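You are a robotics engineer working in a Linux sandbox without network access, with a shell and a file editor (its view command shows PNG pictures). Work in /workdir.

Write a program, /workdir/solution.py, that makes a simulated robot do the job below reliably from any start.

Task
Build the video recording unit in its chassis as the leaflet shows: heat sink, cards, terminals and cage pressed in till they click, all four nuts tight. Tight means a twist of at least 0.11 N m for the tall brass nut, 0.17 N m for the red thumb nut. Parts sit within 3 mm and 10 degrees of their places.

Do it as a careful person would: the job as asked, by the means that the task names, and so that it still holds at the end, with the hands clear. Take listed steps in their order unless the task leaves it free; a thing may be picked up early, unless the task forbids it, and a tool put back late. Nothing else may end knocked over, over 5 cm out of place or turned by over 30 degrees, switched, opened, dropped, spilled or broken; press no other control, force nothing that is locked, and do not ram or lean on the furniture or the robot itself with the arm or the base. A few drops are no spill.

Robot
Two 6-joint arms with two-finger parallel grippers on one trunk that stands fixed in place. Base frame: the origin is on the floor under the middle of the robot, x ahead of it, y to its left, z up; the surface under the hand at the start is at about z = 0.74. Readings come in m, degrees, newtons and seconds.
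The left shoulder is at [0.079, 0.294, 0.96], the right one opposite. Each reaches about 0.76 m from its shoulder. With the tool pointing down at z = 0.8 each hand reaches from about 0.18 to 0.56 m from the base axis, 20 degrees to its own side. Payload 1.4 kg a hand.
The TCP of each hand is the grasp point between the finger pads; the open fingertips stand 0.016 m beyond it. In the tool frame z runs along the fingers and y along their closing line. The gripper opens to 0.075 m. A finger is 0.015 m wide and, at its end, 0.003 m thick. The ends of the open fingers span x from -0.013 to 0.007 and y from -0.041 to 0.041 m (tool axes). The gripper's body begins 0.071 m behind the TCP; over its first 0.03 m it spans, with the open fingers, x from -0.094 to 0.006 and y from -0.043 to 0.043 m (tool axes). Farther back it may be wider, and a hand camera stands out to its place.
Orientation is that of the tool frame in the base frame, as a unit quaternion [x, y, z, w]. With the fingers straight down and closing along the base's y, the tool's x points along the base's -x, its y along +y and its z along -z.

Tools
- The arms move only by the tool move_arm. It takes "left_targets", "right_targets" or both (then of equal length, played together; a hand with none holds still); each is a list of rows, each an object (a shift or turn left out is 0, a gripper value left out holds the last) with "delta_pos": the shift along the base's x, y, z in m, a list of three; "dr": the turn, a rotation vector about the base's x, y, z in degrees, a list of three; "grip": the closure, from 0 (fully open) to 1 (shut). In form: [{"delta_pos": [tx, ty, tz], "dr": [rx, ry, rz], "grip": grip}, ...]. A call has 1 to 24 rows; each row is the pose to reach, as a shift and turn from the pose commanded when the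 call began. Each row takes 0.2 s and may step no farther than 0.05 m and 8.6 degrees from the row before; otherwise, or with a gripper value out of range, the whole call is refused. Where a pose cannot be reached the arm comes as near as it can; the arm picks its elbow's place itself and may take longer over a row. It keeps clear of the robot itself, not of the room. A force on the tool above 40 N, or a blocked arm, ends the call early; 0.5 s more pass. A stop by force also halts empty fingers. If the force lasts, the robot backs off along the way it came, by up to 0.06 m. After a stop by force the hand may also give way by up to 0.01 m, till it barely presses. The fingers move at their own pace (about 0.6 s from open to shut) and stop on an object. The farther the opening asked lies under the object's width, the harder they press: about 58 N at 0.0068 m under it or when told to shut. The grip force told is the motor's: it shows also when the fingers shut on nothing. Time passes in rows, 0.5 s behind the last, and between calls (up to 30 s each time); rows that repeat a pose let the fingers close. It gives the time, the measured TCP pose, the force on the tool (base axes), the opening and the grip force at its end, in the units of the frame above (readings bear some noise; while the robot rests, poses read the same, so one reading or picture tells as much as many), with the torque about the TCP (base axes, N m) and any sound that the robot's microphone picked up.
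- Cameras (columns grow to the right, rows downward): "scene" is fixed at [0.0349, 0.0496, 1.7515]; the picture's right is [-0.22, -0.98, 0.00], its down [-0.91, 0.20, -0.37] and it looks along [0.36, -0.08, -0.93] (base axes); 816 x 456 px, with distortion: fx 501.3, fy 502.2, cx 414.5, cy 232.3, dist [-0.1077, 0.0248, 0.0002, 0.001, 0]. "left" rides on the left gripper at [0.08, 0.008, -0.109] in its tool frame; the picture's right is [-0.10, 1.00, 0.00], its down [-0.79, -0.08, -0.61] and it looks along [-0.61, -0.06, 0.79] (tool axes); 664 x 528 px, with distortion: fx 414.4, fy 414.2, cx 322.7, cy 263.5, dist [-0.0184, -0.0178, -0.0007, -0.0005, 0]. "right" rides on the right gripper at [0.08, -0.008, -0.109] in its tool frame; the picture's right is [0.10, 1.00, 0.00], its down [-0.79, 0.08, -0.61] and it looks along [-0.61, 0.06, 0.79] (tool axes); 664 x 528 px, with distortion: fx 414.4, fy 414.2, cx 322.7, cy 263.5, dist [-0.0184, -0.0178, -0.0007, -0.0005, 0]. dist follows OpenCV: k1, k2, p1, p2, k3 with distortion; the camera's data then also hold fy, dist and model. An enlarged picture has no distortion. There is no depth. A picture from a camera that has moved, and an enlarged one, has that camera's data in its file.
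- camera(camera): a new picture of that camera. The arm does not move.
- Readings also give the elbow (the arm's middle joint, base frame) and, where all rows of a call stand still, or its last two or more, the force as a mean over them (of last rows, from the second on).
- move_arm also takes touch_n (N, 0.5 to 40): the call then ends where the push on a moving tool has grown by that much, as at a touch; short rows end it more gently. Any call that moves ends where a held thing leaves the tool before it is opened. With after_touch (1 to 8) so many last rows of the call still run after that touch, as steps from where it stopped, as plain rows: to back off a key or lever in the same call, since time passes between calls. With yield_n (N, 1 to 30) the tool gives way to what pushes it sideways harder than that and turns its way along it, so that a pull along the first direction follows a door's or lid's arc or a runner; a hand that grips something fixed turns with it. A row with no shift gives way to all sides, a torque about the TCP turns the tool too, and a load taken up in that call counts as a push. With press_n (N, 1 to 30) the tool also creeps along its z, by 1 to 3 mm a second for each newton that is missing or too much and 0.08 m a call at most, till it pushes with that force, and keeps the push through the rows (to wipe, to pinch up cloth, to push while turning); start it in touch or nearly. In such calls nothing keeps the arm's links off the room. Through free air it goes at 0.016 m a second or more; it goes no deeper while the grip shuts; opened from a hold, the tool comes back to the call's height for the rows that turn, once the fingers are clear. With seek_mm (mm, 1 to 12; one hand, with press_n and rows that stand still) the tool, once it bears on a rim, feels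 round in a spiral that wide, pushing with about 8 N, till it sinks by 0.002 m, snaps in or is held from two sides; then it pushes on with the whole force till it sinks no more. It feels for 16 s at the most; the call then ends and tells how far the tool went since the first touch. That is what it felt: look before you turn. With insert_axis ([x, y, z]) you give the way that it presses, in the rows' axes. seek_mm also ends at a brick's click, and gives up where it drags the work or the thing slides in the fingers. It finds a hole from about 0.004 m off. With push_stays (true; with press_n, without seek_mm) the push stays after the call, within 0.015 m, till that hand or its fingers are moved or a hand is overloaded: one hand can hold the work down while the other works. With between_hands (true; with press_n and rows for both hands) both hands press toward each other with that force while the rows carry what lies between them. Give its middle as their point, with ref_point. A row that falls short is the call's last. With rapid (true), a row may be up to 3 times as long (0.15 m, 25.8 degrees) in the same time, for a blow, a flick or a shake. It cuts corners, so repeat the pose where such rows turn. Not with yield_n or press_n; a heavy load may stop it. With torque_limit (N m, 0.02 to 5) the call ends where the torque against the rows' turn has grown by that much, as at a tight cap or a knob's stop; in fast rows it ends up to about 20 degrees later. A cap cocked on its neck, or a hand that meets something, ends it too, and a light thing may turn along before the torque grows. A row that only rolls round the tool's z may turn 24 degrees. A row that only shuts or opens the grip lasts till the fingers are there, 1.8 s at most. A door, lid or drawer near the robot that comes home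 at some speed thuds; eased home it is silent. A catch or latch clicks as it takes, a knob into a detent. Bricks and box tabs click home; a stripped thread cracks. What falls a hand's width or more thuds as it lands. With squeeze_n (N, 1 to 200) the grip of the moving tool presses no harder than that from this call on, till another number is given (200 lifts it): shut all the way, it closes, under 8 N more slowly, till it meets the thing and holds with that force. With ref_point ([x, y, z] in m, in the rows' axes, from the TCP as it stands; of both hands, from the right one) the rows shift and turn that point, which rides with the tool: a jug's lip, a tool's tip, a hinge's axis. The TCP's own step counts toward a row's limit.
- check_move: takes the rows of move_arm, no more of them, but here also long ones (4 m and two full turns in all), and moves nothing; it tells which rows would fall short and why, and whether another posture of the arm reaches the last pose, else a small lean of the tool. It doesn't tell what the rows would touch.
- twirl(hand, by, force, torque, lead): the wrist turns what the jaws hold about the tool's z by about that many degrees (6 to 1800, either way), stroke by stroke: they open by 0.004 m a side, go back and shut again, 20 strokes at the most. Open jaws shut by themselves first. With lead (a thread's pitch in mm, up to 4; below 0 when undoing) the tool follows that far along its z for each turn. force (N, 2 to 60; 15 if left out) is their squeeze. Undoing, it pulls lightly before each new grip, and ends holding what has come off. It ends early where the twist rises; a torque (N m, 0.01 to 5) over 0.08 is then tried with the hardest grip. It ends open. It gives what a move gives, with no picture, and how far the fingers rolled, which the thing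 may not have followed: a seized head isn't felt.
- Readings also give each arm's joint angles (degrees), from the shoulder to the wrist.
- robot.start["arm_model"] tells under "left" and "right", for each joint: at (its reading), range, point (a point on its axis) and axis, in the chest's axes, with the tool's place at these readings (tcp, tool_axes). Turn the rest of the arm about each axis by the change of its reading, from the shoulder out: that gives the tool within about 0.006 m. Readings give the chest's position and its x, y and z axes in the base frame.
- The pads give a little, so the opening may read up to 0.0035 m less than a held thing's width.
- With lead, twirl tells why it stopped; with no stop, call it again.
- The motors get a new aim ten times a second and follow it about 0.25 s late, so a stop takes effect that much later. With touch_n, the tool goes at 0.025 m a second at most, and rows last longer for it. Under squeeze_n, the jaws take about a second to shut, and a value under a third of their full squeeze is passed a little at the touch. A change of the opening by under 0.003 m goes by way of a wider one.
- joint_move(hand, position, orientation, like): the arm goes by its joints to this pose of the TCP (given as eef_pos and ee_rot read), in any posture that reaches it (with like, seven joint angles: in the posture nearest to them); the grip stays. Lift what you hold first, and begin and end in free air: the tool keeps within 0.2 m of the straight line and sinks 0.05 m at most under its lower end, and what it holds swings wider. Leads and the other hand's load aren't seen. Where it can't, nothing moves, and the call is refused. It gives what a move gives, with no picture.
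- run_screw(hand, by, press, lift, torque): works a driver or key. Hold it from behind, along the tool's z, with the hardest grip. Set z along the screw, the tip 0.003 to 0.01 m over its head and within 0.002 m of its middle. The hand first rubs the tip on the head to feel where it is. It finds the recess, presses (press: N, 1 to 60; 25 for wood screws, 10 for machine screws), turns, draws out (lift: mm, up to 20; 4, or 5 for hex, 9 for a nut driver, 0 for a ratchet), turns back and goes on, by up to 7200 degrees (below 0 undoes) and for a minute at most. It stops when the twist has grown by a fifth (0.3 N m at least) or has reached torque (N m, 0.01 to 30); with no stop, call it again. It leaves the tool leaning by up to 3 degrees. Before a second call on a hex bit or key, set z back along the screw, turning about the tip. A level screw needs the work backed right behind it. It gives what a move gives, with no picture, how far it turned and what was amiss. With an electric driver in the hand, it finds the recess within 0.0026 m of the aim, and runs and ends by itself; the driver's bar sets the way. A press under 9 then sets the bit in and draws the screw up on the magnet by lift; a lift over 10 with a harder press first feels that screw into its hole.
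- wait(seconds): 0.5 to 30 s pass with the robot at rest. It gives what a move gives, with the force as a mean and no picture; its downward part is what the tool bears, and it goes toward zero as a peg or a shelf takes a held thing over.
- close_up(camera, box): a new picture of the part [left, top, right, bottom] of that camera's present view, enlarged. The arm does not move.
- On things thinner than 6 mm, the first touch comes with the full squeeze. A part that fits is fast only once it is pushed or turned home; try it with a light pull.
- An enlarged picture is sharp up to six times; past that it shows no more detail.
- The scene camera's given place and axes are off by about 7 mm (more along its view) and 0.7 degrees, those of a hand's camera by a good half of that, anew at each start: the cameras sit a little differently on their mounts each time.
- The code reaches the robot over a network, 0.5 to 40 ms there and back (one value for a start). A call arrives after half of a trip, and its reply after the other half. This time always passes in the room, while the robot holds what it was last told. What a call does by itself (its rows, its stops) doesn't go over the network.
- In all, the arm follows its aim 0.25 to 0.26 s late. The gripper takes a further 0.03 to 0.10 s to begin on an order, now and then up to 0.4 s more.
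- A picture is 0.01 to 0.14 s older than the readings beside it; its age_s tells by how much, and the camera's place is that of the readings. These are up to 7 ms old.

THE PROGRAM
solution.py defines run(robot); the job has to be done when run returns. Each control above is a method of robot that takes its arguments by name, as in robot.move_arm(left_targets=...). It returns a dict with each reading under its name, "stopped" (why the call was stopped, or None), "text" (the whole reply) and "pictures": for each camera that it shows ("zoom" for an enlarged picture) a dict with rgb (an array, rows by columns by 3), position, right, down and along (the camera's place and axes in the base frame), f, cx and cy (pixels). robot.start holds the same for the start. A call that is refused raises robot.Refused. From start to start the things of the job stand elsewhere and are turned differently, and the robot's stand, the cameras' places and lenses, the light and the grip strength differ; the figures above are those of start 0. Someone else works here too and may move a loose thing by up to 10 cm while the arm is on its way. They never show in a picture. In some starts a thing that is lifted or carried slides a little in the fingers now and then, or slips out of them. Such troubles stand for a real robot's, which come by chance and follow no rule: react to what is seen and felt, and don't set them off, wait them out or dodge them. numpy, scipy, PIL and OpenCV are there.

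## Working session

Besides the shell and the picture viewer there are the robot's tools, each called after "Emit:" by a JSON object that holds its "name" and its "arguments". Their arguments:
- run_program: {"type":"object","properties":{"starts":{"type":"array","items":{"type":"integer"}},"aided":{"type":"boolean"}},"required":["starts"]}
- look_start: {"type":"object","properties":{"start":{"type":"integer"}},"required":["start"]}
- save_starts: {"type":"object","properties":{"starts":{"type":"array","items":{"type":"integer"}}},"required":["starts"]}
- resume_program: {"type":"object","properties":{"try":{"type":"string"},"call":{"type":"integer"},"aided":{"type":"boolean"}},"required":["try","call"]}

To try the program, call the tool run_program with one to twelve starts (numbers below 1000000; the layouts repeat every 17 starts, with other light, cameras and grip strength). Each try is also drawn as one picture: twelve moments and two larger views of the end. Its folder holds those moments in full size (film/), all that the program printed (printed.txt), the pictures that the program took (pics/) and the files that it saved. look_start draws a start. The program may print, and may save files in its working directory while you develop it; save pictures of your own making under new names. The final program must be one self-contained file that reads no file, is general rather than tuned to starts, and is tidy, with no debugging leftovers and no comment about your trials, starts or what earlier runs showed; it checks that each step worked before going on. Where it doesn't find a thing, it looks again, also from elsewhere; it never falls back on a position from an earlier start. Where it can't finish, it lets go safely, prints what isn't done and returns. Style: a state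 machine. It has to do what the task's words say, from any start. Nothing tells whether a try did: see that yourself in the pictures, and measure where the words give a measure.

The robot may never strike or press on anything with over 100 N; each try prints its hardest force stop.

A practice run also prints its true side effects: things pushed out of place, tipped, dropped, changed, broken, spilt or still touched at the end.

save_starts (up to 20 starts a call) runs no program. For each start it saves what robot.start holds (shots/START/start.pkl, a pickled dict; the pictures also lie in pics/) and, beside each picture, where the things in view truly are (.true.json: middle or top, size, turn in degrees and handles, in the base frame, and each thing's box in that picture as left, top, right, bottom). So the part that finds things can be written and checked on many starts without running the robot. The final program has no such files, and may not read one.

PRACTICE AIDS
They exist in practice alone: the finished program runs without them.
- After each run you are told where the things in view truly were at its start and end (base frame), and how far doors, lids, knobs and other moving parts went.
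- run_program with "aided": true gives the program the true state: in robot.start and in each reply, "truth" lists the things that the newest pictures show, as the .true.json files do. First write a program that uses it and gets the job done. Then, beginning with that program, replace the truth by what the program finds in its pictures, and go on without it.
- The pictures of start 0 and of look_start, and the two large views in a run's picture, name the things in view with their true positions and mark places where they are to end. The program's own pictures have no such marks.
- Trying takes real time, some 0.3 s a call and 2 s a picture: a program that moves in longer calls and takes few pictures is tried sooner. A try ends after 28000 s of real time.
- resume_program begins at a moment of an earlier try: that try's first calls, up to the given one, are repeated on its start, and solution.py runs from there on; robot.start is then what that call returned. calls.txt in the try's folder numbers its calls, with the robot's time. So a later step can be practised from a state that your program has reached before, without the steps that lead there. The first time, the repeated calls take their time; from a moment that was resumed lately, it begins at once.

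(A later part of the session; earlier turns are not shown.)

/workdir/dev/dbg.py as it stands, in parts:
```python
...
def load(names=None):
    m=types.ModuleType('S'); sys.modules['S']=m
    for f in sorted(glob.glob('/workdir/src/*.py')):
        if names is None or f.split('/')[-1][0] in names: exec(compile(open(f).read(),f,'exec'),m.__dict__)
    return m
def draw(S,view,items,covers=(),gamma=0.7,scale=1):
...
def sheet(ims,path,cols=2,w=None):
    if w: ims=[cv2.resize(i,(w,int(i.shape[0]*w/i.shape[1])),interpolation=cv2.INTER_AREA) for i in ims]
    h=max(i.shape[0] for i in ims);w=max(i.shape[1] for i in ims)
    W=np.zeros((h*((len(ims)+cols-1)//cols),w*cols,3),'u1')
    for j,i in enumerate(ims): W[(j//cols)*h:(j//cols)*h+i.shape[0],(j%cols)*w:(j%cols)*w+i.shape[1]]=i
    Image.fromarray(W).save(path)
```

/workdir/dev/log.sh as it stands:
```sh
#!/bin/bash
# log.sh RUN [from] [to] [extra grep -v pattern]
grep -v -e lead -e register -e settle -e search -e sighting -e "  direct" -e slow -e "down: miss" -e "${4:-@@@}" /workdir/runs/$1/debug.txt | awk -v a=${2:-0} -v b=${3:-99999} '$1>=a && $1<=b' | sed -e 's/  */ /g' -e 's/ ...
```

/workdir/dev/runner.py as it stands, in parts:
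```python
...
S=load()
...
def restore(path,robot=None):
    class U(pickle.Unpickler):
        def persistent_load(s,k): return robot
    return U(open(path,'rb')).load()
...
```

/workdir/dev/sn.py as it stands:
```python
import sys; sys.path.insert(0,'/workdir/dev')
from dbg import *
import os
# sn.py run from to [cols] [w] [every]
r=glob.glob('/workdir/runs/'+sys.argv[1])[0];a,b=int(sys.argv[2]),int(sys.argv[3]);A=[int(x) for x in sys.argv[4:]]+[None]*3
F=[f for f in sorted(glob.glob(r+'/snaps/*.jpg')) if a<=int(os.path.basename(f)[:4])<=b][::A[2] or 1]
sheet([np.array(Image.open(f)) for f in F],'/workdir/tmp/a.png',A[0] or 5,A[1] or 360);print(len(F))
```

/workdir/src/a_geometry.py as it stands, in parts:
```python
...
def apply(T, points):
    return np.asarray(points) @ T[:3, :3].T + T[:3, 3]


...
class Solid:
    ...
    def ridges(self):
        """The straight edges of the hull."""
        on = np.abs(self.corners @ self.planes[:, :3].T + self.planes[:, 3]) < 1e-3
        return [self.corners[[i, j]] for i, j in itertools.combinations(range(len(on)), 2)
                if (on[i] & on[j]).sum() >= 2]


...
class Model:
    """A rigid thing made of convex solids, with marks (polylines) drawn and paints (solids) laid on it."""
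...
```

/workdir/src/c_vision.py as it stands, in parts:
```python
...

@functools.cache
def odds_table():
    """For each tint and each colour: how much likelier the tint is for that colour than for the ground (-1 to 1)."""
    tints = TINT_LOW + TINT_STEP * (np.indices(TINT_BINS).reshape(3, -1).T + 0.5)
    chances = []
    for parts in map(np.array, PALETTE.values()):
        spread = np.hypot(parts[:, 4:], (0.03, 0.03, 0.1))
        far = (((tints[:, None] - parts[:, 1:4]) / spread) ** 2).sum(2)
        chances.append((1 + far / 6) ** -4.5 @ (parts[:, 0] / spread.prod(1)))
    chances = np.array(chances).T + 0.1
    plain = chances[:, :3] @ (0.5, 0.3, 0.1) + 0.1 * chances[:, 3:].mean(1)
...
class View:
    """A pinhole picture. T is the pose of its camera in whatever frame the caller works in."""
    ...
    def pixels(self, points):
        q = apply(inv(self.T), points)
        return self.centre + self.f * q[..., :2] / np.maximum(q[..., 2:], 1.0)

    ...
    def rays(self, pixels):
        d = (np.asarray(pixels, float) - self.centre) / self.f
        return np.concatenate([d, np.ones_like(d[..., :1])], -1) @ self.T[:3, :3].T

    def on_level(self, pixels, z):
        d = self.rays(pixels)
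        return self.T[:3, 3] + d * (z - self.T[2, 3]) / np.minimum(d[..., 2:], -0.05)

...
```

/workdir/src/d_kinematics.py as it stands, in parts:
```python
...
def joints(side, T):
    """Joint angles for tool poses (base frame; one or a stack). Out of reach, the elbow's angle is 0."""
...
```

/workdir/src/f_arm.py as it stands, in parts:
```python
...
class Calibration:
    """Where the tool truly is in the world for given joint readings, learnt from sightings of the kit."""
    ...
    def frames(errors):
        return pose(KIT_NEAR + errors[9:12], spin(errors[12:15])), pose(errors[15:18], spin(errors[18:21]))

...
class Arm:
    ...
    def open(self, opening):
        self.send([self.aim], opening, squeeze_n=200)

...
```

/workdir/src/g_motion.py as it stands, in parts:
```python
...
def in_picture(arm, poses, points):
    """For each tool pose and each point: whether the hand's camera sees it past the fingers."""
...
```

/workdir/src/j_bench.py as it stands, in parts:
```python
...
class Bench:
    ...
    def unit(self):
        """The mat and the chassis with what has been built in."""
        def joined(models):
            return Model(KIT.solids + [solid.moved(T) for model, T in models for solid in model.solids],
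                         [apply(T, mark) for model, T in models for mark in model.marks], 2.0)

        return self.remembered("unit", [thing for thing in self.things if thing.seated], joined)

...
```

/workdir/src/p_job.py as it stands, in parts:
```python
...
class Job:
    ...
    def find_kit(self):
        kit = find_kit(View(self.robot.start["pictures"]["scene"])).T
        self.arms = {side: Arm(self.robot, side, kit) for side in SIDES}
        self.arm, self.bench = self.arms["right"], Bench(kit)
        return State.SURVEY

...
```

```bash
cd /workdir && grep -n "lead heat" runs/026_start5/debug.txt | head; python dev/sn.py 026_start5 280 289 4 400; cp tmp/a.png tmp/b.png; W=150 dev/log.sh 026_start13 237 420 "register|settle|UNSTEADY|MOVED|seated" | head -50
```

```text
8:  14   20.7   lead heat sink at [-242.  -10.    8.]: 0.19 c-0.43 s0.40
9:  15   20.7   lead heat sink at [-242.   32.    8.]: 0.14 c-0.56 s0.94
21:  27   36.8   lead heat sink at [-265.   88.    8.]: 0.46 c0.32 s0.69
22:  28   36.8   lead heat sink at [-248.  -15.    8.]: 0.38 c-0.38 s1.00
30:  37   50.2   lead heat sink at [-248.  -15.    8.]: 0.51 c-0.37 s0.99
31:  38   50.2   lead heat sink at [-248.   28.    8.]: 0.57 c-0.34 s1.00
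34:  41   54.2   lead heat sink at [-262.  100.    8.]: 0.45 c0.60 s1.00
35:  42   54.2   lead heat sink at [-248.    8.    8.]: 0.56 c-0.34 s0.85
43:  51   68.9   lead heat sink at [-262.  105.    8.]: 0.53 c0.50 s1.00
44:  52   68.9   lead heat sink at [-252.  -28.    8.]: 0.73 c-0.42 s0.56
3
 237 341.6 == power card [20. 77. 11.6]
 237 341.6 plan 28.7 left w32 lean 1>15 onto ground [-270. 20. 0.] > [-235. 379. -5.]
 241 355.7 true [-270.0, 18.8, -2.0] yaw 0.0 tilt 89 [-14.0, 9.0]
 241 355.7 seen 0.02 c-0.58 s0.60 moved 38.4 90.2
 244 361.9 plan 29.7 left w32 lean 8>6 onto ground [-270. 19. -0.] > [-100. 267. 5.]
 247 372.2 true [-270.0, 18.8, -2.0] yaw 0.0 tilt 89 [-14.0, 9.0]
 247 372.2 seen 0.00 c0.00 s0.00 moved 36.4 101.6
 255 383.9 rummage power card at [-270. 22. 8.]: 0.82 c0.75 s1.00
 256 383.9 rummage power card at [-260. -2. 8.]: 0.82 c0.75 s0.99
 257 383.9 rummage power card at [-290. 5. 8.]: 0.52 c0.55 s0.95
 288 432.2 rummage power card at [-288. -12. 8.]: 0.83 c0.72 s1.00
 289 432.2 rummage power card at [-270. 8. 8.]: 0.82 c0.72 s1.00
 290 432.2 rummage power card at [-260. 32. 8.]: 0.83 c0.72 s1.00
 291 432.2 rummage power card at [-290. 25. 8.]: 0.82 c0.73 s1.00
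 300 446.0 plan 30.3 right w32 lean 3>15 onto ground [-271. 20. 2.] > [-121. 95. 5.]
 304 459.2 true [-270.0, 18.8, -2.0] yaw 0.0 tilt 89 [-14.0, 9.0]
 304 459.2 seen 0.02 c-0.43 s0.73 moved 27.5 113.3
 308 464.2 plan 29.6 left w32 lean 10>24 onto ground [-270. 19. -1.] > [-81. 272. 5.]
 312 479.0 true [-270.0, 18.8, -2.0] yaw 0.0 tilt 89 [-14.0, 9.0]
 312 479.0 seen 0.02 c-0.69 s0.86 moved 33.0 102.1
 324 496.7 !! move_arm left hand out of reach, approached as far as the arm can: row 14 (row 14: the arm would meet the robot's body; short by 0.009 m
 329 501.6 MOVED left [-0.1 -1.1 0.7 0.1 0.1 -0.]
 339 508.5 rummage power card at [-270. 18. 8.]: 0.86 c0.78 s1.00
 340 508.5 rummage power card at [-288. -2. 8.]: 0.86 c0.78 s1.00
 341 508.5 rummage power card at [-252. -2. 8.]: 0.86 c0.78 s1.00
 348 520.5 MOVED left [-0.6 -1.1 0.5 0.1 -0. 0.]
 351 521.5 plan 28.7 left w32 lean 9>24 onto ground [-269. 20. 2.] > [-227. 381. -5.]
 355 535.7 true [-270.0, 18.8, -2.0] yaw 0.0 tilt 89 [-14.0, 9.0]
 355 535.7 seen 0.02 c-0.38 s0.93 moved 31.0 93.9
 358 540.3 plan 28.9 left w32 lean 11>27 onto ground [-271. 19. -0.] > [-219. 225. 5.]
 361 550.8 true [-270.0, 18.8, -2.0] yaw 0.0 tilt 89 [-14.0, 9.0]
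 361 550.8 seen 0.02 c-0.66 s0.86 moved 31.8 102.6
 368 558.7 rummage power card at [-268. 15. 8.]: 0.51 c0.50 s1.00
 378 571.4 rummage power card at [-268. 18. 8.]: 0.85 c0.75 s1.00
 379 571.4 rummage power card at [-258. -8. 8.]: 0.44 c0.46 s1.00
 380 571.4 rummage power card at [-288. 35. 8.]: 0.87 c0.76 s1.00
 381 571.4 rummage power card at [-288. 0. 8.]: 0.87 c0.76 s0.87
 399 604.1 plan 29.8 left w32 lean 10>24 onto ground [-270. 19. -0.] > [-223. 231. 5.]
 402 613.5 true [-270.0, 18.8, -2.0] yaw 0.0 tilt 89 [-14.0, 9.0]
 402 613.5 seen 0.02 c-0.68 s0.86 moved 32.9 96.0
 405 617.2 plan 30.4 left w32 lean 1>12 onto ground [-270. 19. -2.] > [-10. 248. 6.]
 408 626.1 true [-270.0, 18.8, -2.0] yaw 0.0 tilt 89 [-14.0, 9.0]
 408 626.1 seen 0.02 c-0.49 s0.61 moved 34.5 108.5
 415 635.4 rummage power card at [-268. 22. 8.]: 0.79 c0.71 s1.00
 416 635.4 rummage power card at [-292. 12. 8.]: 0.79 c0.71 s1.00
 417 635.4 rummage power card at [-258. -2. 8.]: 0.82 c0.71 s1.00
```

View /workdir/tmp/b.png

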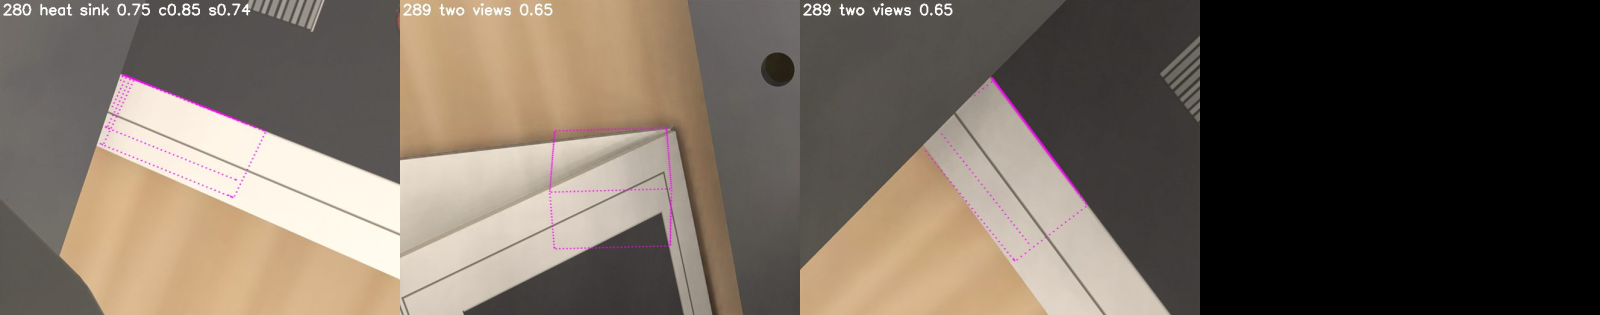

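```bash
cd /workdir && cat > dev/sm.py <<'EOF'
import sys; sys.path.insert(0,'/workdir/dev')
from dbg import *
# sm.py cols w run:n,n,n run:n ...
F=[]
for a in sys.argv[3:]:
    r,ns=a.split(':')
    for n in ns.split(','): F+=sorted(glob.glob('/workdir/runs/%s/snaps/%04d_*.jpg'%(r,int(n))))
sheet([np.array(Image.open(f)) for f in F],'/workdir/tmp/a.png',int(sys.argv[1]),int(sys.argv[2]));print(len(F))
EOF
python dev/sm.py 4 400 026_start5:27,41,51 026_start13:241,247,255,304,312; W=150 dev/log.sh 026_start13 826 900 "register|settle|UNSTEADY|MOVED|seated|rummage" | head -24;  W=150 dev/log.sh 026_start13 1271 1420 "register|settle|UNSTEADY|MOVED|seated|rummage|true .5" | head -34
```

```text
8
 826 1256.9 == fan [-48. 40. 6.]
 826 1256.9 plan 8.9 right w40 lean 3>3 onto ground [-279. -110. 10.] > [-215. 61. -0.]
 830 1267.7 true [-280.0, -109.2, 10.0] yaw 109.0 tilt 0 [-10.0, 30.0]
 830 1267.7 seen 0.02 c0.85 s0.82 moved 34.8 75.6
 838 1289.5 true [-280.0, -109.2, 10.0] yaw 109.0 tilt 0 [-10.0, 30.0]
 841 1293.1 true [-280.0, -109.2, 10.0] yaw 109.0 tilt 0 [-10.0, 30.0]
 841 1293.1 located 0.71 c0.85 s1.00 at [-281. -108. -10.2] up [-0.02 0.02 1.]
 841 1293.1 plan 8.3 right w40 lean 4>3 onto ground [-281. -108. 10.] > [-233. -97. -0.]
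 842 1299.2 !! move_arm right hand out of reach, approached as far as the arm can: row 10 (row 10: the arm would meet the robot's body; short by 0.014
 843 1300.2 TROUBLE in approach: the arm was stopped on its way
 845 1302.2 plan 9.9 right w40 lean 7>6 onto ground [-281. -108. 10.] > [-176. -17. -0.]
 848 1306.4 true [-280.0, -109.2, 10.0] yaw 109.0 tilt 0 [-10.0, 30.0]
 848 1306.4 seen 0.01 c0.89 s1.00 moved 0.3 0.3
 854 1325.8 !! move_arm right hand out of reach, approached as far as the arm can: row 15 (row 15: the arm would meet the robot's body; short by 0.006
 855 1326.8 TROUBLE in locate: the arm was stopped on its way
 860 1339.4 true [-280.0, -109.2, 10.0] yaw 109.0 tilt 0 [-10.0, 30.0]
 863 1342.4 true [-280.0, -109.2, 10.0] yaw 109.0 tilt 0 [-10.0, 30.0]
 863 1342.4 located 0.65 c0.83 s1.00 at [-286.6 -90.1 11.3] up [-0. 1. -0.01]
 863 1342.4 plan 13.5 right w40 lean 9>9 onto ground [-280. -109. 11.] > [-133. -21. -0.]
 866 1350.0 true [-280.0, -109.2, 10.0] yaw 109.0 tilt 0 [-10.0, 30.0]
 866 1350.0 seen 0.02 c0.89 s1.00 moved 0.6 0.3
 874 1366.6 true [-280.0, -109.2, 10.0] yaw 109.0 tilt 0 [-10.0, 30.0]
 877 1369.1 true [-280.0, -109.2, 10.0] yaw 109.0 tilt 0 [-10.0, 30.0]
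 877 1369.1 located 0.36 c0.77 s1.00 at [-297.6 -103.1 -28.] up [0.04 0.1 0.99]
1271 1910.4 == red nut [-53. -24.5 86.]
1271 1910.4 plan 2.0 right w24 lean 3>3 onto seat [-272. -202. -3.] > [-53. -24. 86.]
1276 1922.2 true [-273.0, -201.2, -3.0] yaw -80.0 tilt 0 [-10.0, 4.0]
1276 1922.2 seen 0.02 c-0.72 s0.90 moved 17.6 90.3
1280 1938.1 plan 1.3 right w24 lean 6>6 onto seat [-273. -201. -3.] > [-53. -24. 86.]
1283 1944.8 true [-273.0, -201.2, -3.0] yaw -80.0 tilt 0 [-10.0, 4.0]
1283 1944.8 seen 0.03 c-0.73 s0.86 moved 13.6 90.1
1292 1955.3 rummage red nut at [-272. -208. 7.]: 0.86 c0.88 s1.00
1293 1955.3 rummage red nut at [-272. -192. 7.]: 0.86 c0.88 s1.00
1294 1955.3 rummage red nut at [-285. -200. 7.]: 0.85 c0.88 s1.00
1295 1955.3 rummage red nut at [-260. -200. 7.]: 0.86 c0.88 s1.00
1296 1955.3 rummage red nut at [-285. -215. 7.]: 0.84 c0.88 s1.00
1297 1955.3 rummage red nut at [-272. -222. 7.]: 0.85 c0.88 s1.00
1298 1955.3 rummage red nut at [-282. -15. 7.]: 0.70 c-0.23 s1.00
1299 1955.3 rummage red nut at [-265. -12. 7.]: 0.66 c-0.13 s1.00
1300 1955.3 rummage red nut at [-285. 0. 7.]: 0.72 c-0.22 s1.00
1301 1955.3 rummage red nut at [-258. 0. 7.]: 0.62 c0.03 s1.00
1302 1955.3 rummage red nut at [-258. 15. 7.]: 0.62 c0.04 s1.00
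1307 1966.2 plan 8.1 right w24 lean 29>66 onto seat [-258. 17. 11.] > [-53. -24. 86.]
1312 1978.5 true [-273.0, -201.2, -3.0] yaw -80.0 tilt 0 [-10.0, 4.0]
1312 1978.5 seen 0.63 c0.34 s1.00 moved 7.3 10.1
1317 1985.0 at grip: miss [-0. 0.2 -2.8] 0.1 force [0.2 -0.7 2.1]
1318 1986.0 closed: width 0.0 of 24.0 squeeze 38.6 miss [0.5 1.4 -0.6]
1318 1986.0 TROUBLE in grip: the fingers did not close on the red nut
1321 1989.4 plan 7.8 right w24 lean 25>60 onto seat [-258. 23. 7.] > [-53. -24. 86.]
1324 1992.7 true [-273.0, -201.2, -3.0] yaw -80.0 tilt 0 [-10.0, 4.0]
1324 1992.7 seen 0.46 c0.19 s0.99 moved 18.9 128.2
1331 2001.5 rummage red nut at [-272. 38. 7.]: 0.67 c0.34 s1.00
1332 2001.5 rummage red nut at [-285. 62. 7.]: 0.63 c0.40 s1.00
1333 2001.5 rummage red nut at [-285. -195. 7.]: 0.80 c0.89 s0.17
1342 2016.3 rummage red nut at [-260. 42. 7.]: 0.68 c0.24 s0.96
1343 2016.3 rummage red nut at [-268. 30. 7.]: 0.55 c0.24 s1.00
1344 2016.3 rummage red nut at [-252. 30. 7.]: 0.52 c0.23 s1.00
1345 2016.3 rummage red nut at [-268. 55. 7.]: 0.38 c0.48 s0.89
```

View /workdir/tmp/a.png

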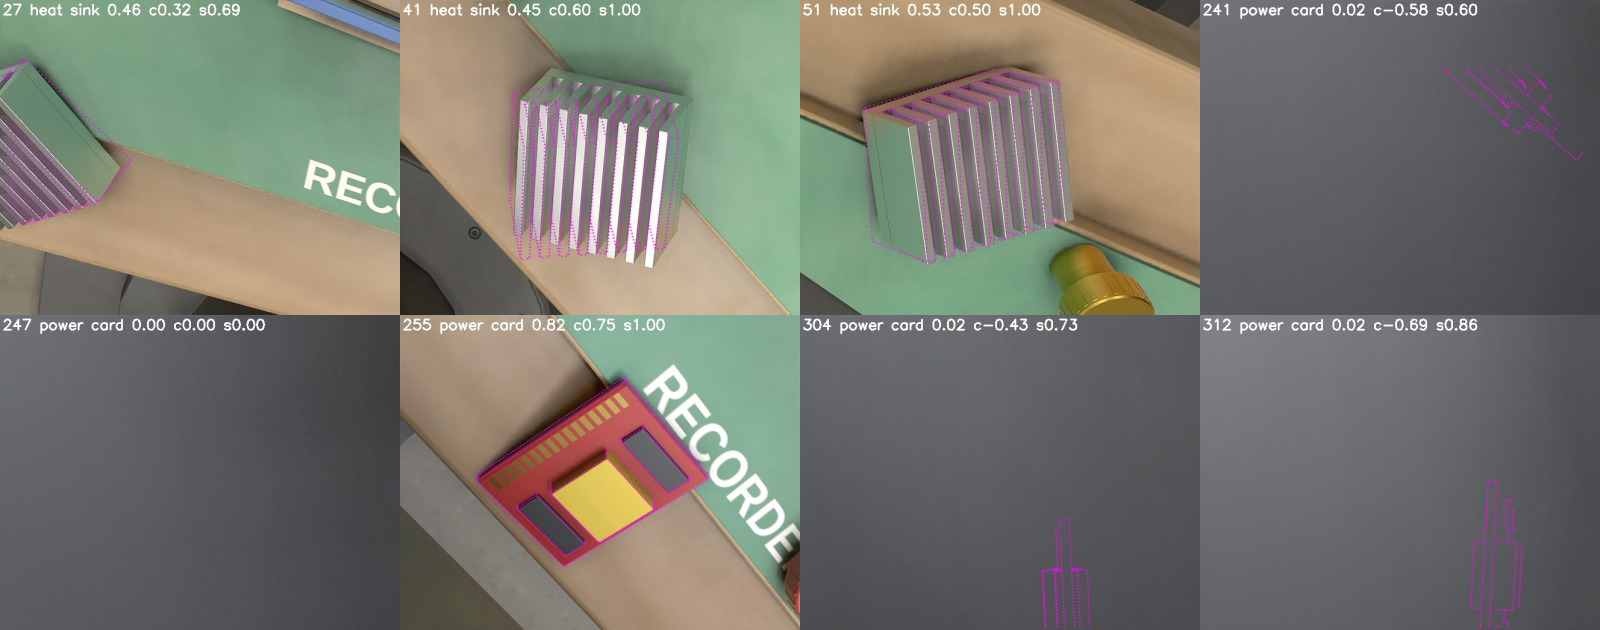

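```bash
cd /workdir && ls dev; cat dev/dbg.py | head -60; ls runs/026_start13/pics | sed -n '100,112p' | tr '\n' ' '; ls runs/026_start13/pics | wc -l; cat runs/026_start13/pics/$(ls runs/026_start13/pics | grep json | sed -n 50p) | tr -d ' \n' | cut -c1-500
```

```text
__pycache__
cfg.json
collect.py
data.py
dbg.py
ed.py
k0.py
k1.py
kept.py
lint.py
log.sh
measure.py
off.py
pt.py
pt.sh
res.py
runner.py
sm.py
sn.py
import numpy as np, cv2, pickle, glob, sys, types
from PIL import Image
np.empty(30_000_000,'u1')
np.set_printoptions(precision=2,suppress=True,linewidth=170)
def load(names=None):
    m=types.ModuleType('S'); sys.modules['S']=m
    for f in sorted(glob.glob('/workdir/src/*.py')):
        if names is None or f.split('/')[-1][0] in names: exec(compile(open(f).read(),f,'exec'),m.__dict__)
    return m
def draw(S,view,items,covers=(),gamma=0.7,scale=1):
    im=np.clip((view.rgb/255)**gamma*270,0,255).astype('u1')
    if scale!=1: im=cv2.resize(im,None,fx=scale,fy=scale,interpolation=cv2.INTER_CUBIC)
    cols=[(255,0,255),(0,255,255),(255,255,0),(255,0,0),(0,0,255),(255,128,0)]
    for k,(m,T) in enumerate(items):
        p,t=S.seen_edges(m,T,view,[c for c in covers if c[0] is not m],5000)
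        if not len(p): continue
        for u in (view.pixels(S.apply(T,p))+.5)*scale-.5:
            cv2.circle(im,(int(u[0]*16),int(u[1]*16)),10,cols[k%6],-1,cv2.LINE_AA,4)
    return im
def sheet(ims,path,cols=2,w=None):
    if w: ims=[cv2.resize(i,(w,int(i.shape[0]*w/i.shape[1])),interpolation=cv2.INTER_AREA) for i in ims]
    h=max(i.shape[0] for i in ims);w=max(i.shape[1] for i in ims)
    W=np.zeros((h*((len(ims)+cols-1)//cols),w*cols,3),'u1')
    for j,i in enumerate(ims): W[(j//cols)*h:(j//cols)*h+i.shape[0],(j%cols)*w:(j%cols)*w+i.shape[1]]=i
    Image.fromarray(W).save(path)
1007_zoom.png 1008_zoom.json 1008_zoom.png 1009_zoom.json 1009_zoom.png 100_zoom.json 100_zoom.png 1010_zoom.json 1010_zoom.png 1011_zoom.json 1011_zoom.png 1012_zoom.json 1012_zoom.png 1884
{"position":[0.1688,-0.2874,1.0205],"right":[-0.8556,-0.3572,-0.3745],"down":[-0.5173,0.6155,0.5947],"along":[0.0181,0.7025,-0.7115],"f":1392.6,"cx":550.9,"cy":898.6,"age_s":0.037}
```

```bash
cd /workdir && ls runs/026_start13/pics | grep -E "^(2[3-5][0-9])_.*png" | tr '\n' ' '; cat > dev/pic.py <<'EOF'
"""Program pictures with calibrated world poses."""
import sys;sys.path.insert(0,'/workdir/dev')
from runner import *
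import functools
S.debug=lambda *a:None;S.snap=lambda *a:None;S.trace=lambda *a:None
@functools.lru_cache(4)
def state(f): return restore(f)
def job_at(run,n,after=True):
    F=sorted(glob.glob(f'/workdir/runs/{run}/states/*.pkl'));N=[int(os.path.basename(f)[:4]) for f in F]
    return state(next((f for f,k in zip(F,N) if k>=n),F[-1]) if after else [f for f,k in zip(F,N) if k<=n][-1])
def view_of(run,n):
    f=glob.glob(f'/workdir/runs/{run}/pics/{n:03d}_*.json')[0];p=json.load(open(f));p['rgb']=np.array(Image.open(f[:-4]+'png').convert('RGB'))
    v=S.View(p);j=job_at(run,n);side=f.split('_')[-1][:-5];k=n
    while side=='zoom':
        k-=1;g=glob.glob(f'/workdir/runs/{run}/pics/{k:03d}_*.json')
        side=g[0].split('_')[-1][:-5] if g else side
    a=j.arms[side];a.read=v.told@S.inv(a.told_mount);a.q=S.joints(side,a.read);a.local=S.HERE;v.T=a.T@a.mount
    return v,a,j
EOF
cat > tmp/q3.py <<'EOF'
import sys;sys.path.insert(0,'/workdir/dev')
from pic import *
run=sys.argv[1];ims=[]
for n in map(int,sys.argv[2].split(',')):
    v,a,j=view_of(run,n)
    print(n,a.side,'eye base',S.apply(S.inv(j.bench.trunk),v.T[:3,3]).round())
    ims.append(draw(S,v,[(S.Model([S.box((-200,138),(-360,360),(700,835),'x')],step=4),j.bench.trunk),(S.KIT,S.HERE),(S.Model(S.SURROUNDINGS.solids,step=4),S.HERE)]))
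sheet(ims,'/workdir/tmp/a.png',3,530)
EOF
ls runs/026_start13/pics | grep -E "(left|right).png" | sort -n | awk -F_ '$1>236 && $1<330{printf "%s ",$0}'
```

```text
231_left.png 232_zoom.png 234_left.png 235_zoom.png 240_left.png 241_zoom.png 249_left.png 250_zoom.png 252_left.png 253_zoom.png 240_left.png 249_left.png 252_left.png 261_left.png 276_left.png 279_left.png 282_left.png 286_left.png 290_left.png 296_left.png 299_left.png 303_left.png 305_left.png 308_left.png 319_right.png 321_right.png 323_right.png 325_right.png 
```

```bash
cd /workdir && PYTHONPATH=dev python - <<'EOF'
s=open('dev/pic.py').read()
i=s.index("def view_of");j=s.index("    a=j.arms")
s=s[:i]+'''@functools.cache
def index(run):
    F=sorted((f for f in glob.glob(f'/workdir/runs/{run}/pics/*.json') if not os.path.basename(f).startswith('000')),key=lambda f:int(os.path.basename(f).split('_')[0]))
    N=[int(l.split()[0]) for l in open(f'/workdir/runs/{run}/calls.txt') if l.split()[-1] in('camera','close_up')]
    assert len(F)==len(N),(len(F),len(N))
    return dict(zip(N,F))
def view_of(run,n):
    I=index(run);f=I[n];p=json.load(open(f));p['rgb']=np.array(Image.open(f[:-4]+'png').convert('RGB'))
    v=S.View(p);j=job_at(run,n);side=[s for s in [g.split('_')[-1][:-5] for k,g in I.items() if k<=n] if s!='zoom'][-1]
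'''+s[j:]
open('dev/pic.py','w').write(s)
EOF
python - <<'EOF'
import sys;sys.path.insert(0,'/workdir/dev')
from pic import *
I=index('026_start13');print([(k,f.split('/')[-1][:-5]) for k,f in I.items() if 238<k<315 and 'zoom' not in f])
EOF
python tmp/q3.py 026_start13 240,243,246,303,311,829
```

```text
[(240, '276_left'), (243, '279_left'), (246, '282_left'), (249, '286_left'), (253, '290_left'), (259, '296_left'), (262, '299_left'), (265, '303_left'), (267, '305_left'), (270, '308_left'), (280, '319_right'), (282, '321_right'), (284, '323_right'), (286, '325_right'), (293, '332_right'), (296, '335_right'), (299, '339_right'), (303, '343_right'), (307, '347_right'), (311, '352_left'), (314, '355_left')]
240 left eye base [113.  80. 900.]
243 left eye base [ 187.  112. 1015.]
246 left eye base [103.  80. 884.]
303 right eye base [124.  65. 897.]
311 left eye base [135.  82. 910.]
829 right eye base [132. -81. 911.]
```

View /workdir/tmp/a.png

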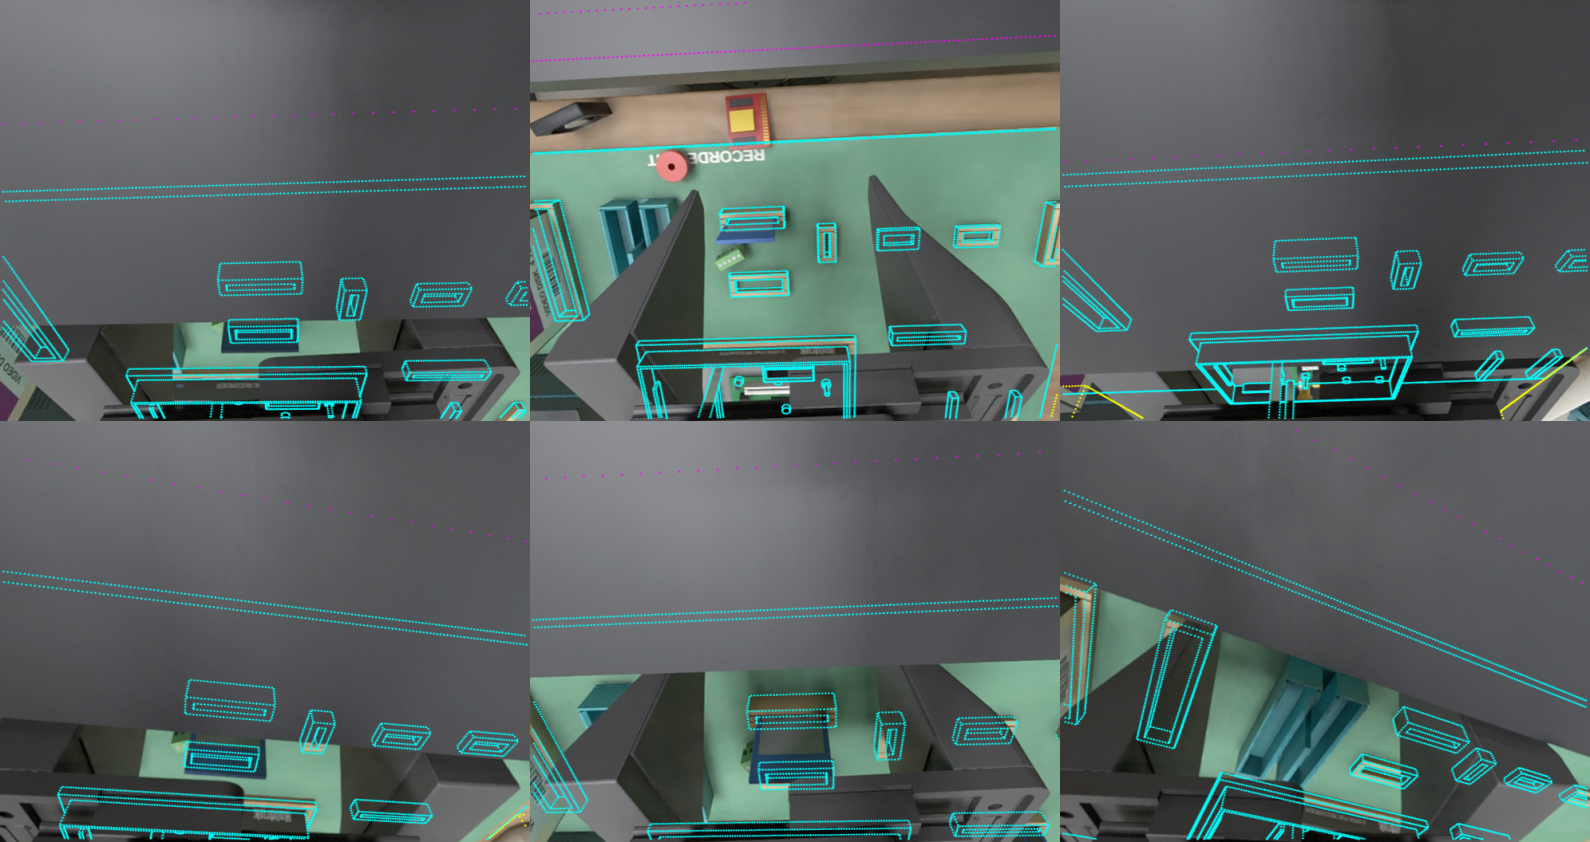

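```bash
cd /workdir && cat > tmp/q4.py <<'EOF'
import sys;sys.path.insert(0,'/workdir/dev')
from pic import *
k=664/530
rows=[]
for n,(u,w) in {240:(265,321),243:(265,66),246:(265,372),303:(265,312),311:(265,247),829:(265,248)}.items():
    v,a,j=view_of('026_start13',n);B=S.Calibration.frames(a.calibration.errors)[0]
    e=S.apply(B,v.T[:3,3]);d=B[:3,:3]@v.rays(np.array([u*k,w*k]))
    print(n,e.round(),'x at z=840,850,860,870:',[round(e[0]+d[0]*(z-e[2])/d[2]) for z in(840,850,860,870)], B[:3,3].round(),S.inv(j.bench.trunk)[:3,3].round())
EOF
python tmp/q4.py; grep -n "TRUNK" src/*.py | cut -c1-140; grep -n "SURROUND" src/*.py | cut -c1-120
```

```text
240 [103.  66. 899.] x at z=840,850,860,870: [186, 172, 158, 144] [455.  47. 747.] [467.  59. 752.]
243 [ 177.   99. 1013.] x at z=840,850,860,870: [156, 157, 159, 160] [455.  47. 747.] [467.  59. 752.]
246 [ 92.  67. 883.] x at z=840,850,860,870: [220, 190, 161, 131] [455.  47. 747.] [467.  59. 752.]
303 [121.  43. 896.] x at z=840,850,860,870: [192, 179, 166, 154] [464.  38. 750.] [467.  59. 752.]
311 [125.  68. 909.] x at z=840,850,860,870: [172, 165, 159, 152] [455.  47. 747.] [467.  59. 752.]
829 [ 129. -103.  913.] x at z=840,850,860,870: [186, 178, 170, 163] [463.  38. 753.] [467.  59. 752.]
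src/b_models.py:107:TRUNK = Model([box((-200, 145), (-380, 380), (500, 841), "trunk")]
src/b_models.py:109:TRUNK_SEEN = Model([box((-200, 138), (-360, 360), (700, 835), "trunk")])
src/d_kinematics.py:9:TRUNK_ZONE = (162.0, 852.0)
src/d_kinematics.py:41:    room = (R[:, 0] @ corners.T).min(1) + p[:, 0] - TRUNK_ZONE[0]
src/d_kinematics.py:44:    room[near] = np.maximum(x - TRUNK_ZONE[0], z - TRUNK_ZONE[1]).min(1)
src/j_bench.py:108:                               lambda models: Relief([*models, (TRUNK, self.trunk)]))
src/j_bench.py:113:                               lambda models: Relief([*models, (FOG, HERE), (TRUNK, self.trunk)]))
src/j_bench.py:126:        for model, T in [(CHASSIS, HERE), (FIXTURES, HERE), (TRUNK_SEEN, self.trunk)] + [
src/j_bench.py:148:        return [(CHASSIS, HERE), (SURROUNDINGS, HERE), (TRUNK_SEEN, self.trunk)] + [(thing.model, thing.T) for thing in s
src/j_bench.py:185:        taken = silhouettes(view, [*arm.cover(), (OFF_TABLE, HERE), (SURROUNDINGS, HERE), (TRUNK_SEEN, self.trunk)]
src/b_models.py:104:SURROUNDINGS = Model([box((-55, 300), (312, 700), (TABLE_Z, 55), "tray"), box((-270, 90), (-700, -35
src/e_world.py:31:    stamp(heights, SURROUNDINGS, HERE)
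src/j_bench.py:148:        return [(CHASSIS, HERE), (SURROUNDINGS, HERE), (TRUNK_SEEN, self.trunk)] + [(thing.model, thi
src/j_bench.py:185:        taken = silhouettes(view, [*arm.cover(), (OFF_TABLE, HERE), (SURROUNDINGS, HERE), (TRUNK_SEEN
```

```bash
cd /workdir && python - <<'EOF'
import sys;sys.path.insert(0,'/workdir/dev')
from pic import *
I=index('026_start5');print([(k,f.split('/')[-1][:-5]) for k,f in I.items() if (k<60 or 270<k<292) and 'zoom' not in f])
EOF
python tmp/q3.py 026_start5 279,284,288
```

```text
[(7, '009_left'), (9, '011_left'), (12, '015_left'), (18, '022_left'), (25, '030_left'), (32, '038_left'), (36, '043_left'), (40, '047_left'), (44, '052_left'), (47, '056_left'), (50, '059_left'), (275, '311_right'), (278, '315_right'), (284, '322_right'), (288, '326_right')]
279 right eye base [ 410. -144. 1084.]
284 right eye base [ 561. -354. 1006.]
288 right eye base [ 512. -180.  975.]
```

View /workdir/tmp/a.png

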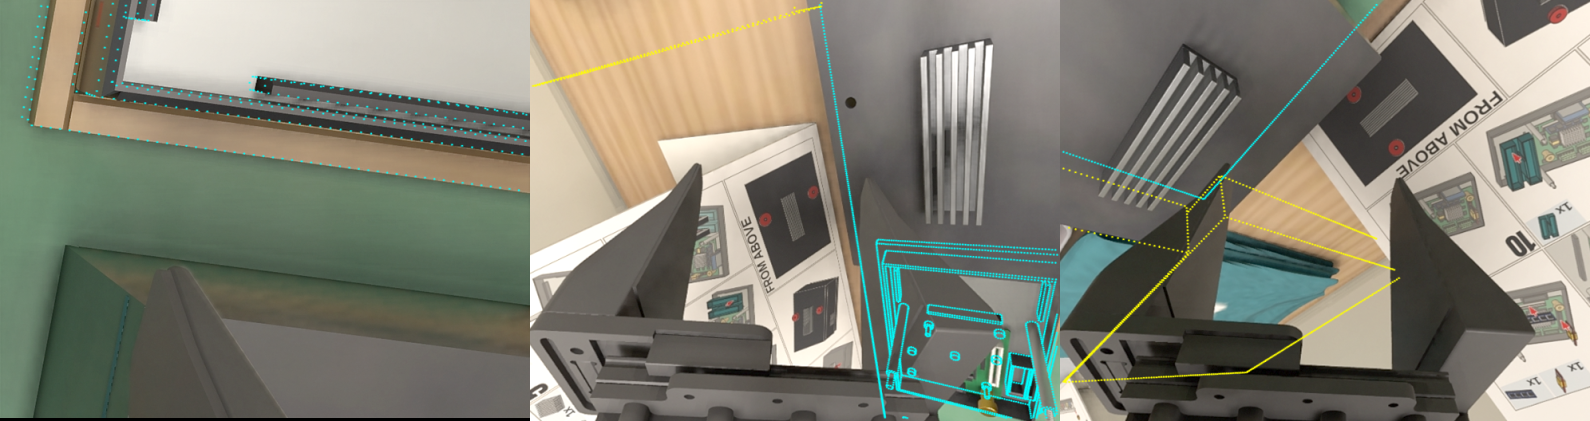

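```bash
cd /workdir && W=160 dev/log.sh 026_start6 794 864 "register|settle|UNSTEADY|MOVED|seated" | head -14; python dev/sn.py 026_start6 797 864 4 400; cp tmp/a.png tmp/b.png; cat > tmp/q5.py <<'EOF'
import sys;sys.path.insert(0,'/workdir/dev')
from pic import *
ims=[]
for n in (5,0,2,13):
    st=pickle.load(open(f'shots/{n}/start.pkl','rb'));v=S.View(st['pictures']['scene']);K=S.find_kit(v).T
    im=draw(S,v,[(S.KIT,K)],gamma=1)
    for s in S.SURROUNDINGS.solids:
        for r in s.ridges():
            p=v.pixels(S.apply(K,r)).round().astype(int);cv2.line(im,tuple(p[0].tolist()),tuple(p[-1].tolist()),(255,255,0),1)
    ims.append(im)
sheet(ims,'/workdir/tmp/a.png',2)
EOF
python tmp/q5.py
```

```text
 796 1075.2 == red nut [-53. -24.5 86.]
 861 1194.9 GIVE UP red nut
 863 1197.1 == all done
 864 1200.1 skipped ['terminal', 'red nut'] left []
 864 1200.1 end done pics 242 cpu 217Traceback (most recent call last):
  File "/workdir/dev/sn.py", line 7, in <module>
    sheet([np.array(Image.open(f)) for f in F],'/workdir/tmp/a.png',A[0] or 5,A[1] or 360);print(len(F))
    ~~~~~^^^^^^^^^^^^^^^^^^^^^^^^^^^^^^^^^^^^^^^^^^^^^^^^^^^^^^^^^^^^^^^^^^^^^^^^^^^^^^^^^
  File "/workdir/dev/dbg.py", line 22, in sheet
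    h=max(i.shape[0] for i in ims);w=max(i.shape[1] for i in ims)
ValueError: max() iterable argument is empty
```

View /workdir/tmp/a.png

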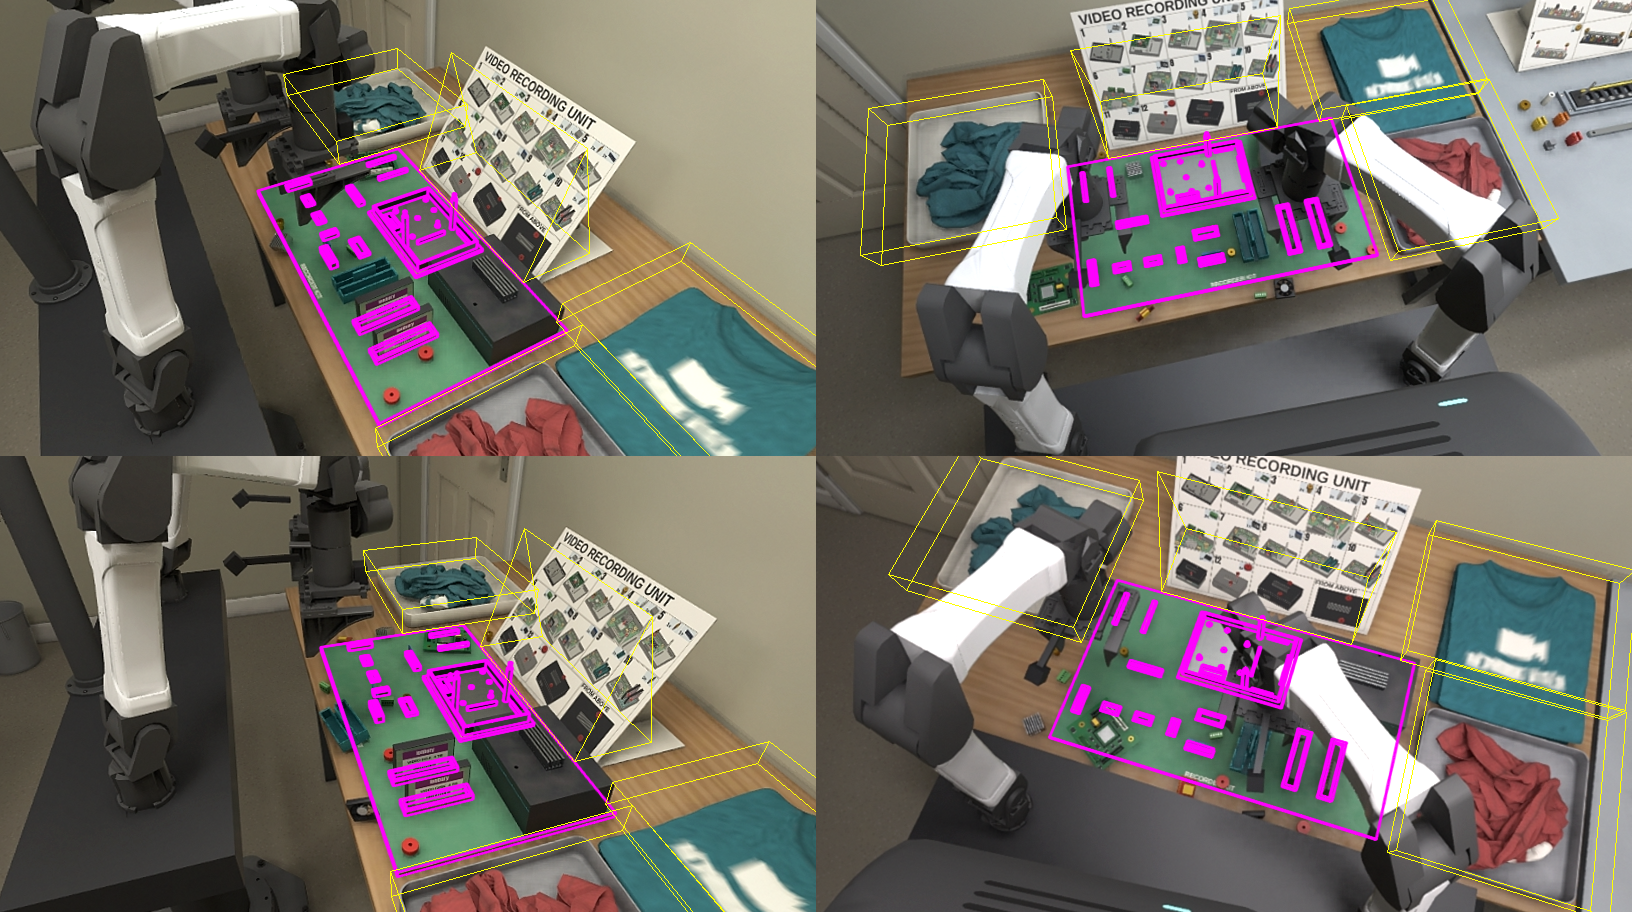

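View /workdir/tmp/b.png

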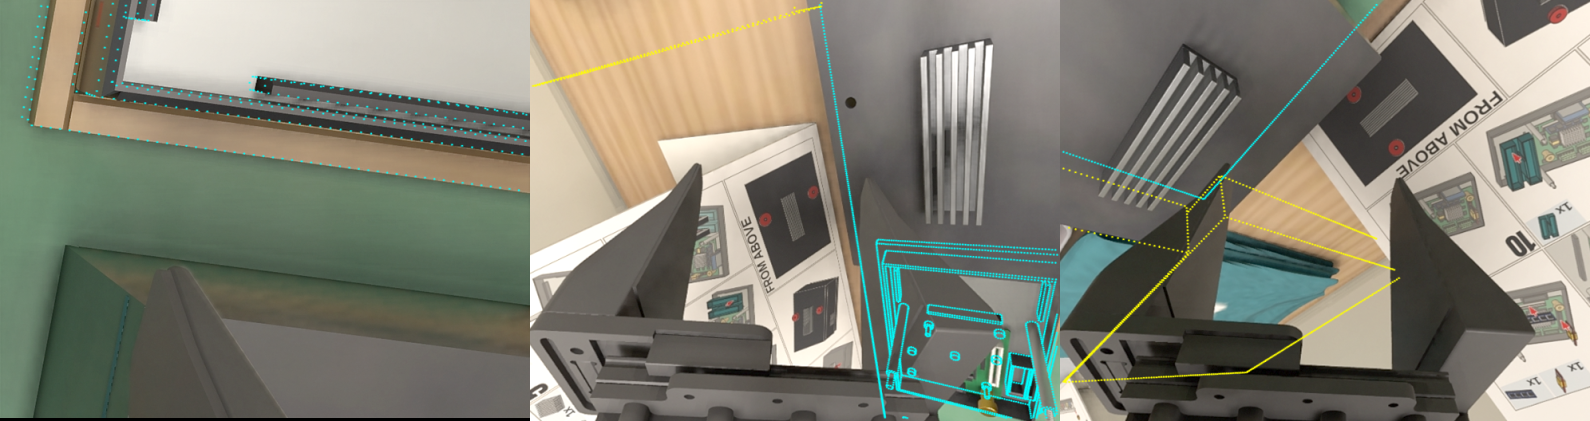

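```bash
cd /workdir && cat > tmp/q6.py <<'EOF'
import sys;sys.path.insert(0,'/workdir/dev')
from pic import *
V={}
for n in (5,2,13):
    st=pickle.load(open(f'shots/{n}/start.pkl','rb'));v=S.View(st['pictures']['scene']);K=S.find_kit(v).T;v.T=S.inv(K)@v.T;V[n]=v
for name,obs in dict(BL={5:(422,168),13:(352,129),2:(492,184)},BR={5:(537,279),13:(569,178),2:(588,305)},TR={5:(635,143),13:(604,33),2:(716,163)},TL={5:(487,47),2:(566,72)},back={5:(611,248),2:(683,289)}).items():
    A=np.zeros((3,3));b=np.zeros(3)
    for n,px in obs.items():
        d=S.unit(V[n].rays(np.array(px,float)));P=np.eye(3)-np.outer(d,d);A+=P;b+=P@V[n].T[:3,3]
    print(name,np.linalg.solve(A,b).round(),[V[n].on_level(np.array(px,float),-10).round().tolist() for n,px in obs.items()])
for f in glob.glob('shots/6/pics/*.true.json')[:3]:
    for t in json.load(open(f)):
        if 'basket' in t['name'] or 'shirt' in t['name'] or 'red th' in t['name']: print(t)
I=index('026_start6');print([k for k,f in I.items() if 796<k and 'zoom' not in f])
EOF
python tmp/q6.py | cut -c1-260; python tmp/q3.py 026_start6 799,801,803,806,809,811 2>&1 | tail -1
```

```text
BL [109. 184.   9.] [[111.0, 204.0, -10.0], [118.0, 190.0, -10.0], [138.0, 218.0, -10.0]]
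BR [  94. -247.   46.] [[128.0, -206.0, -10.0], [142.0, -261.0, -10.0], [124.0, -207.0, -10.0]]
TR [ 271. -220.  251.] [[631.0, 42.0, -10.0], [511.0, -261.0, -10.0], [724.0, 144.0, -10.0]]
TL [292. 233. 235.] [[634.0, 700.0, -10.0], [723.0, 859.0, -10.0]]
back [ 375. -169.  -75.] [[308.0, -210.0, -10.0], [310.0, -223.0, -10.0]]
KeyError: 799Traceback (most recent call last):
  File "/workdir/tmp/q6.py", line 13, in <module>
    if 'basket' in t['name'] or 'shirt' in t['name'] or 'red th' in t['name']: print(t)
                   ~^^^^^^^^
TypeError: string indices must be integers, not 'str'
```

```bash
cd /workdir && cat > tmp/q6.py <<'EOF'
import sys;sys.path.insert(0,'/workdir/dev')
from pic import *
for f in glob.glob('shots/6/pics/*scene.true.json')[:3]:
    d=json.load(open(f));d=d[[k for k in d if isinstance(d[k],list)][0]]
    for t in d:
        if 'basket' in t['name'] or 'shirt' in t['name'] or 'red th' in t['name']: print(t)
I=index('026_start6');N=[k for k,f in I.items() if 796<k and 'zoom' not in f];print(N)
ims=[]
for n in N:
    v,a,j=view_of('026_start6',n);p=np.array([-188,-350,4.])
    if S.in_picture(a,a.T[None],p[None]).all():
        im=draw(S,v,[(S.KIT,S.HERE)])
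        for s in S.SURROUNDINGS.solids[1:2]:
            for r in s.ridges():
                q=np.linspace(r[0],r[-1],60);q=q[S.apply(S.inv(v.T),q)[:,2]>20]
                for u in v.pixels(q): cv2.circle(im,(int(u[0]),int(u[1])),1,(255,255,0),-1)
        ims.append(im);print(n,v.T[:3,3].round())
sheet(ims[:6],'/workdir/tmp/a.png',3,530)
EOF
python tmp/q6.py | cut -c1-260
```

```text
{'name': 'red thumb nut', 'centre': [0.322, -0.363, 0.754], 'size': [0.024, 0.024, 0.014], 'yaw': 146.0, 'tilt': 130, 'foot_top_z': [0.737, 0.77], 'box': [508, 397, 521, 409]}
[798, 800, 802, 804, 806, 809, 812, 814, 816, 819, 821, 823, 828, 831, 833, 836, 839, 841, 843, 846, 848, 850, 855, 858, 861]
804 [ -68. -149.  314.]
814 [-245.  520.  256.]
833 [-252. -393.  345.]
```

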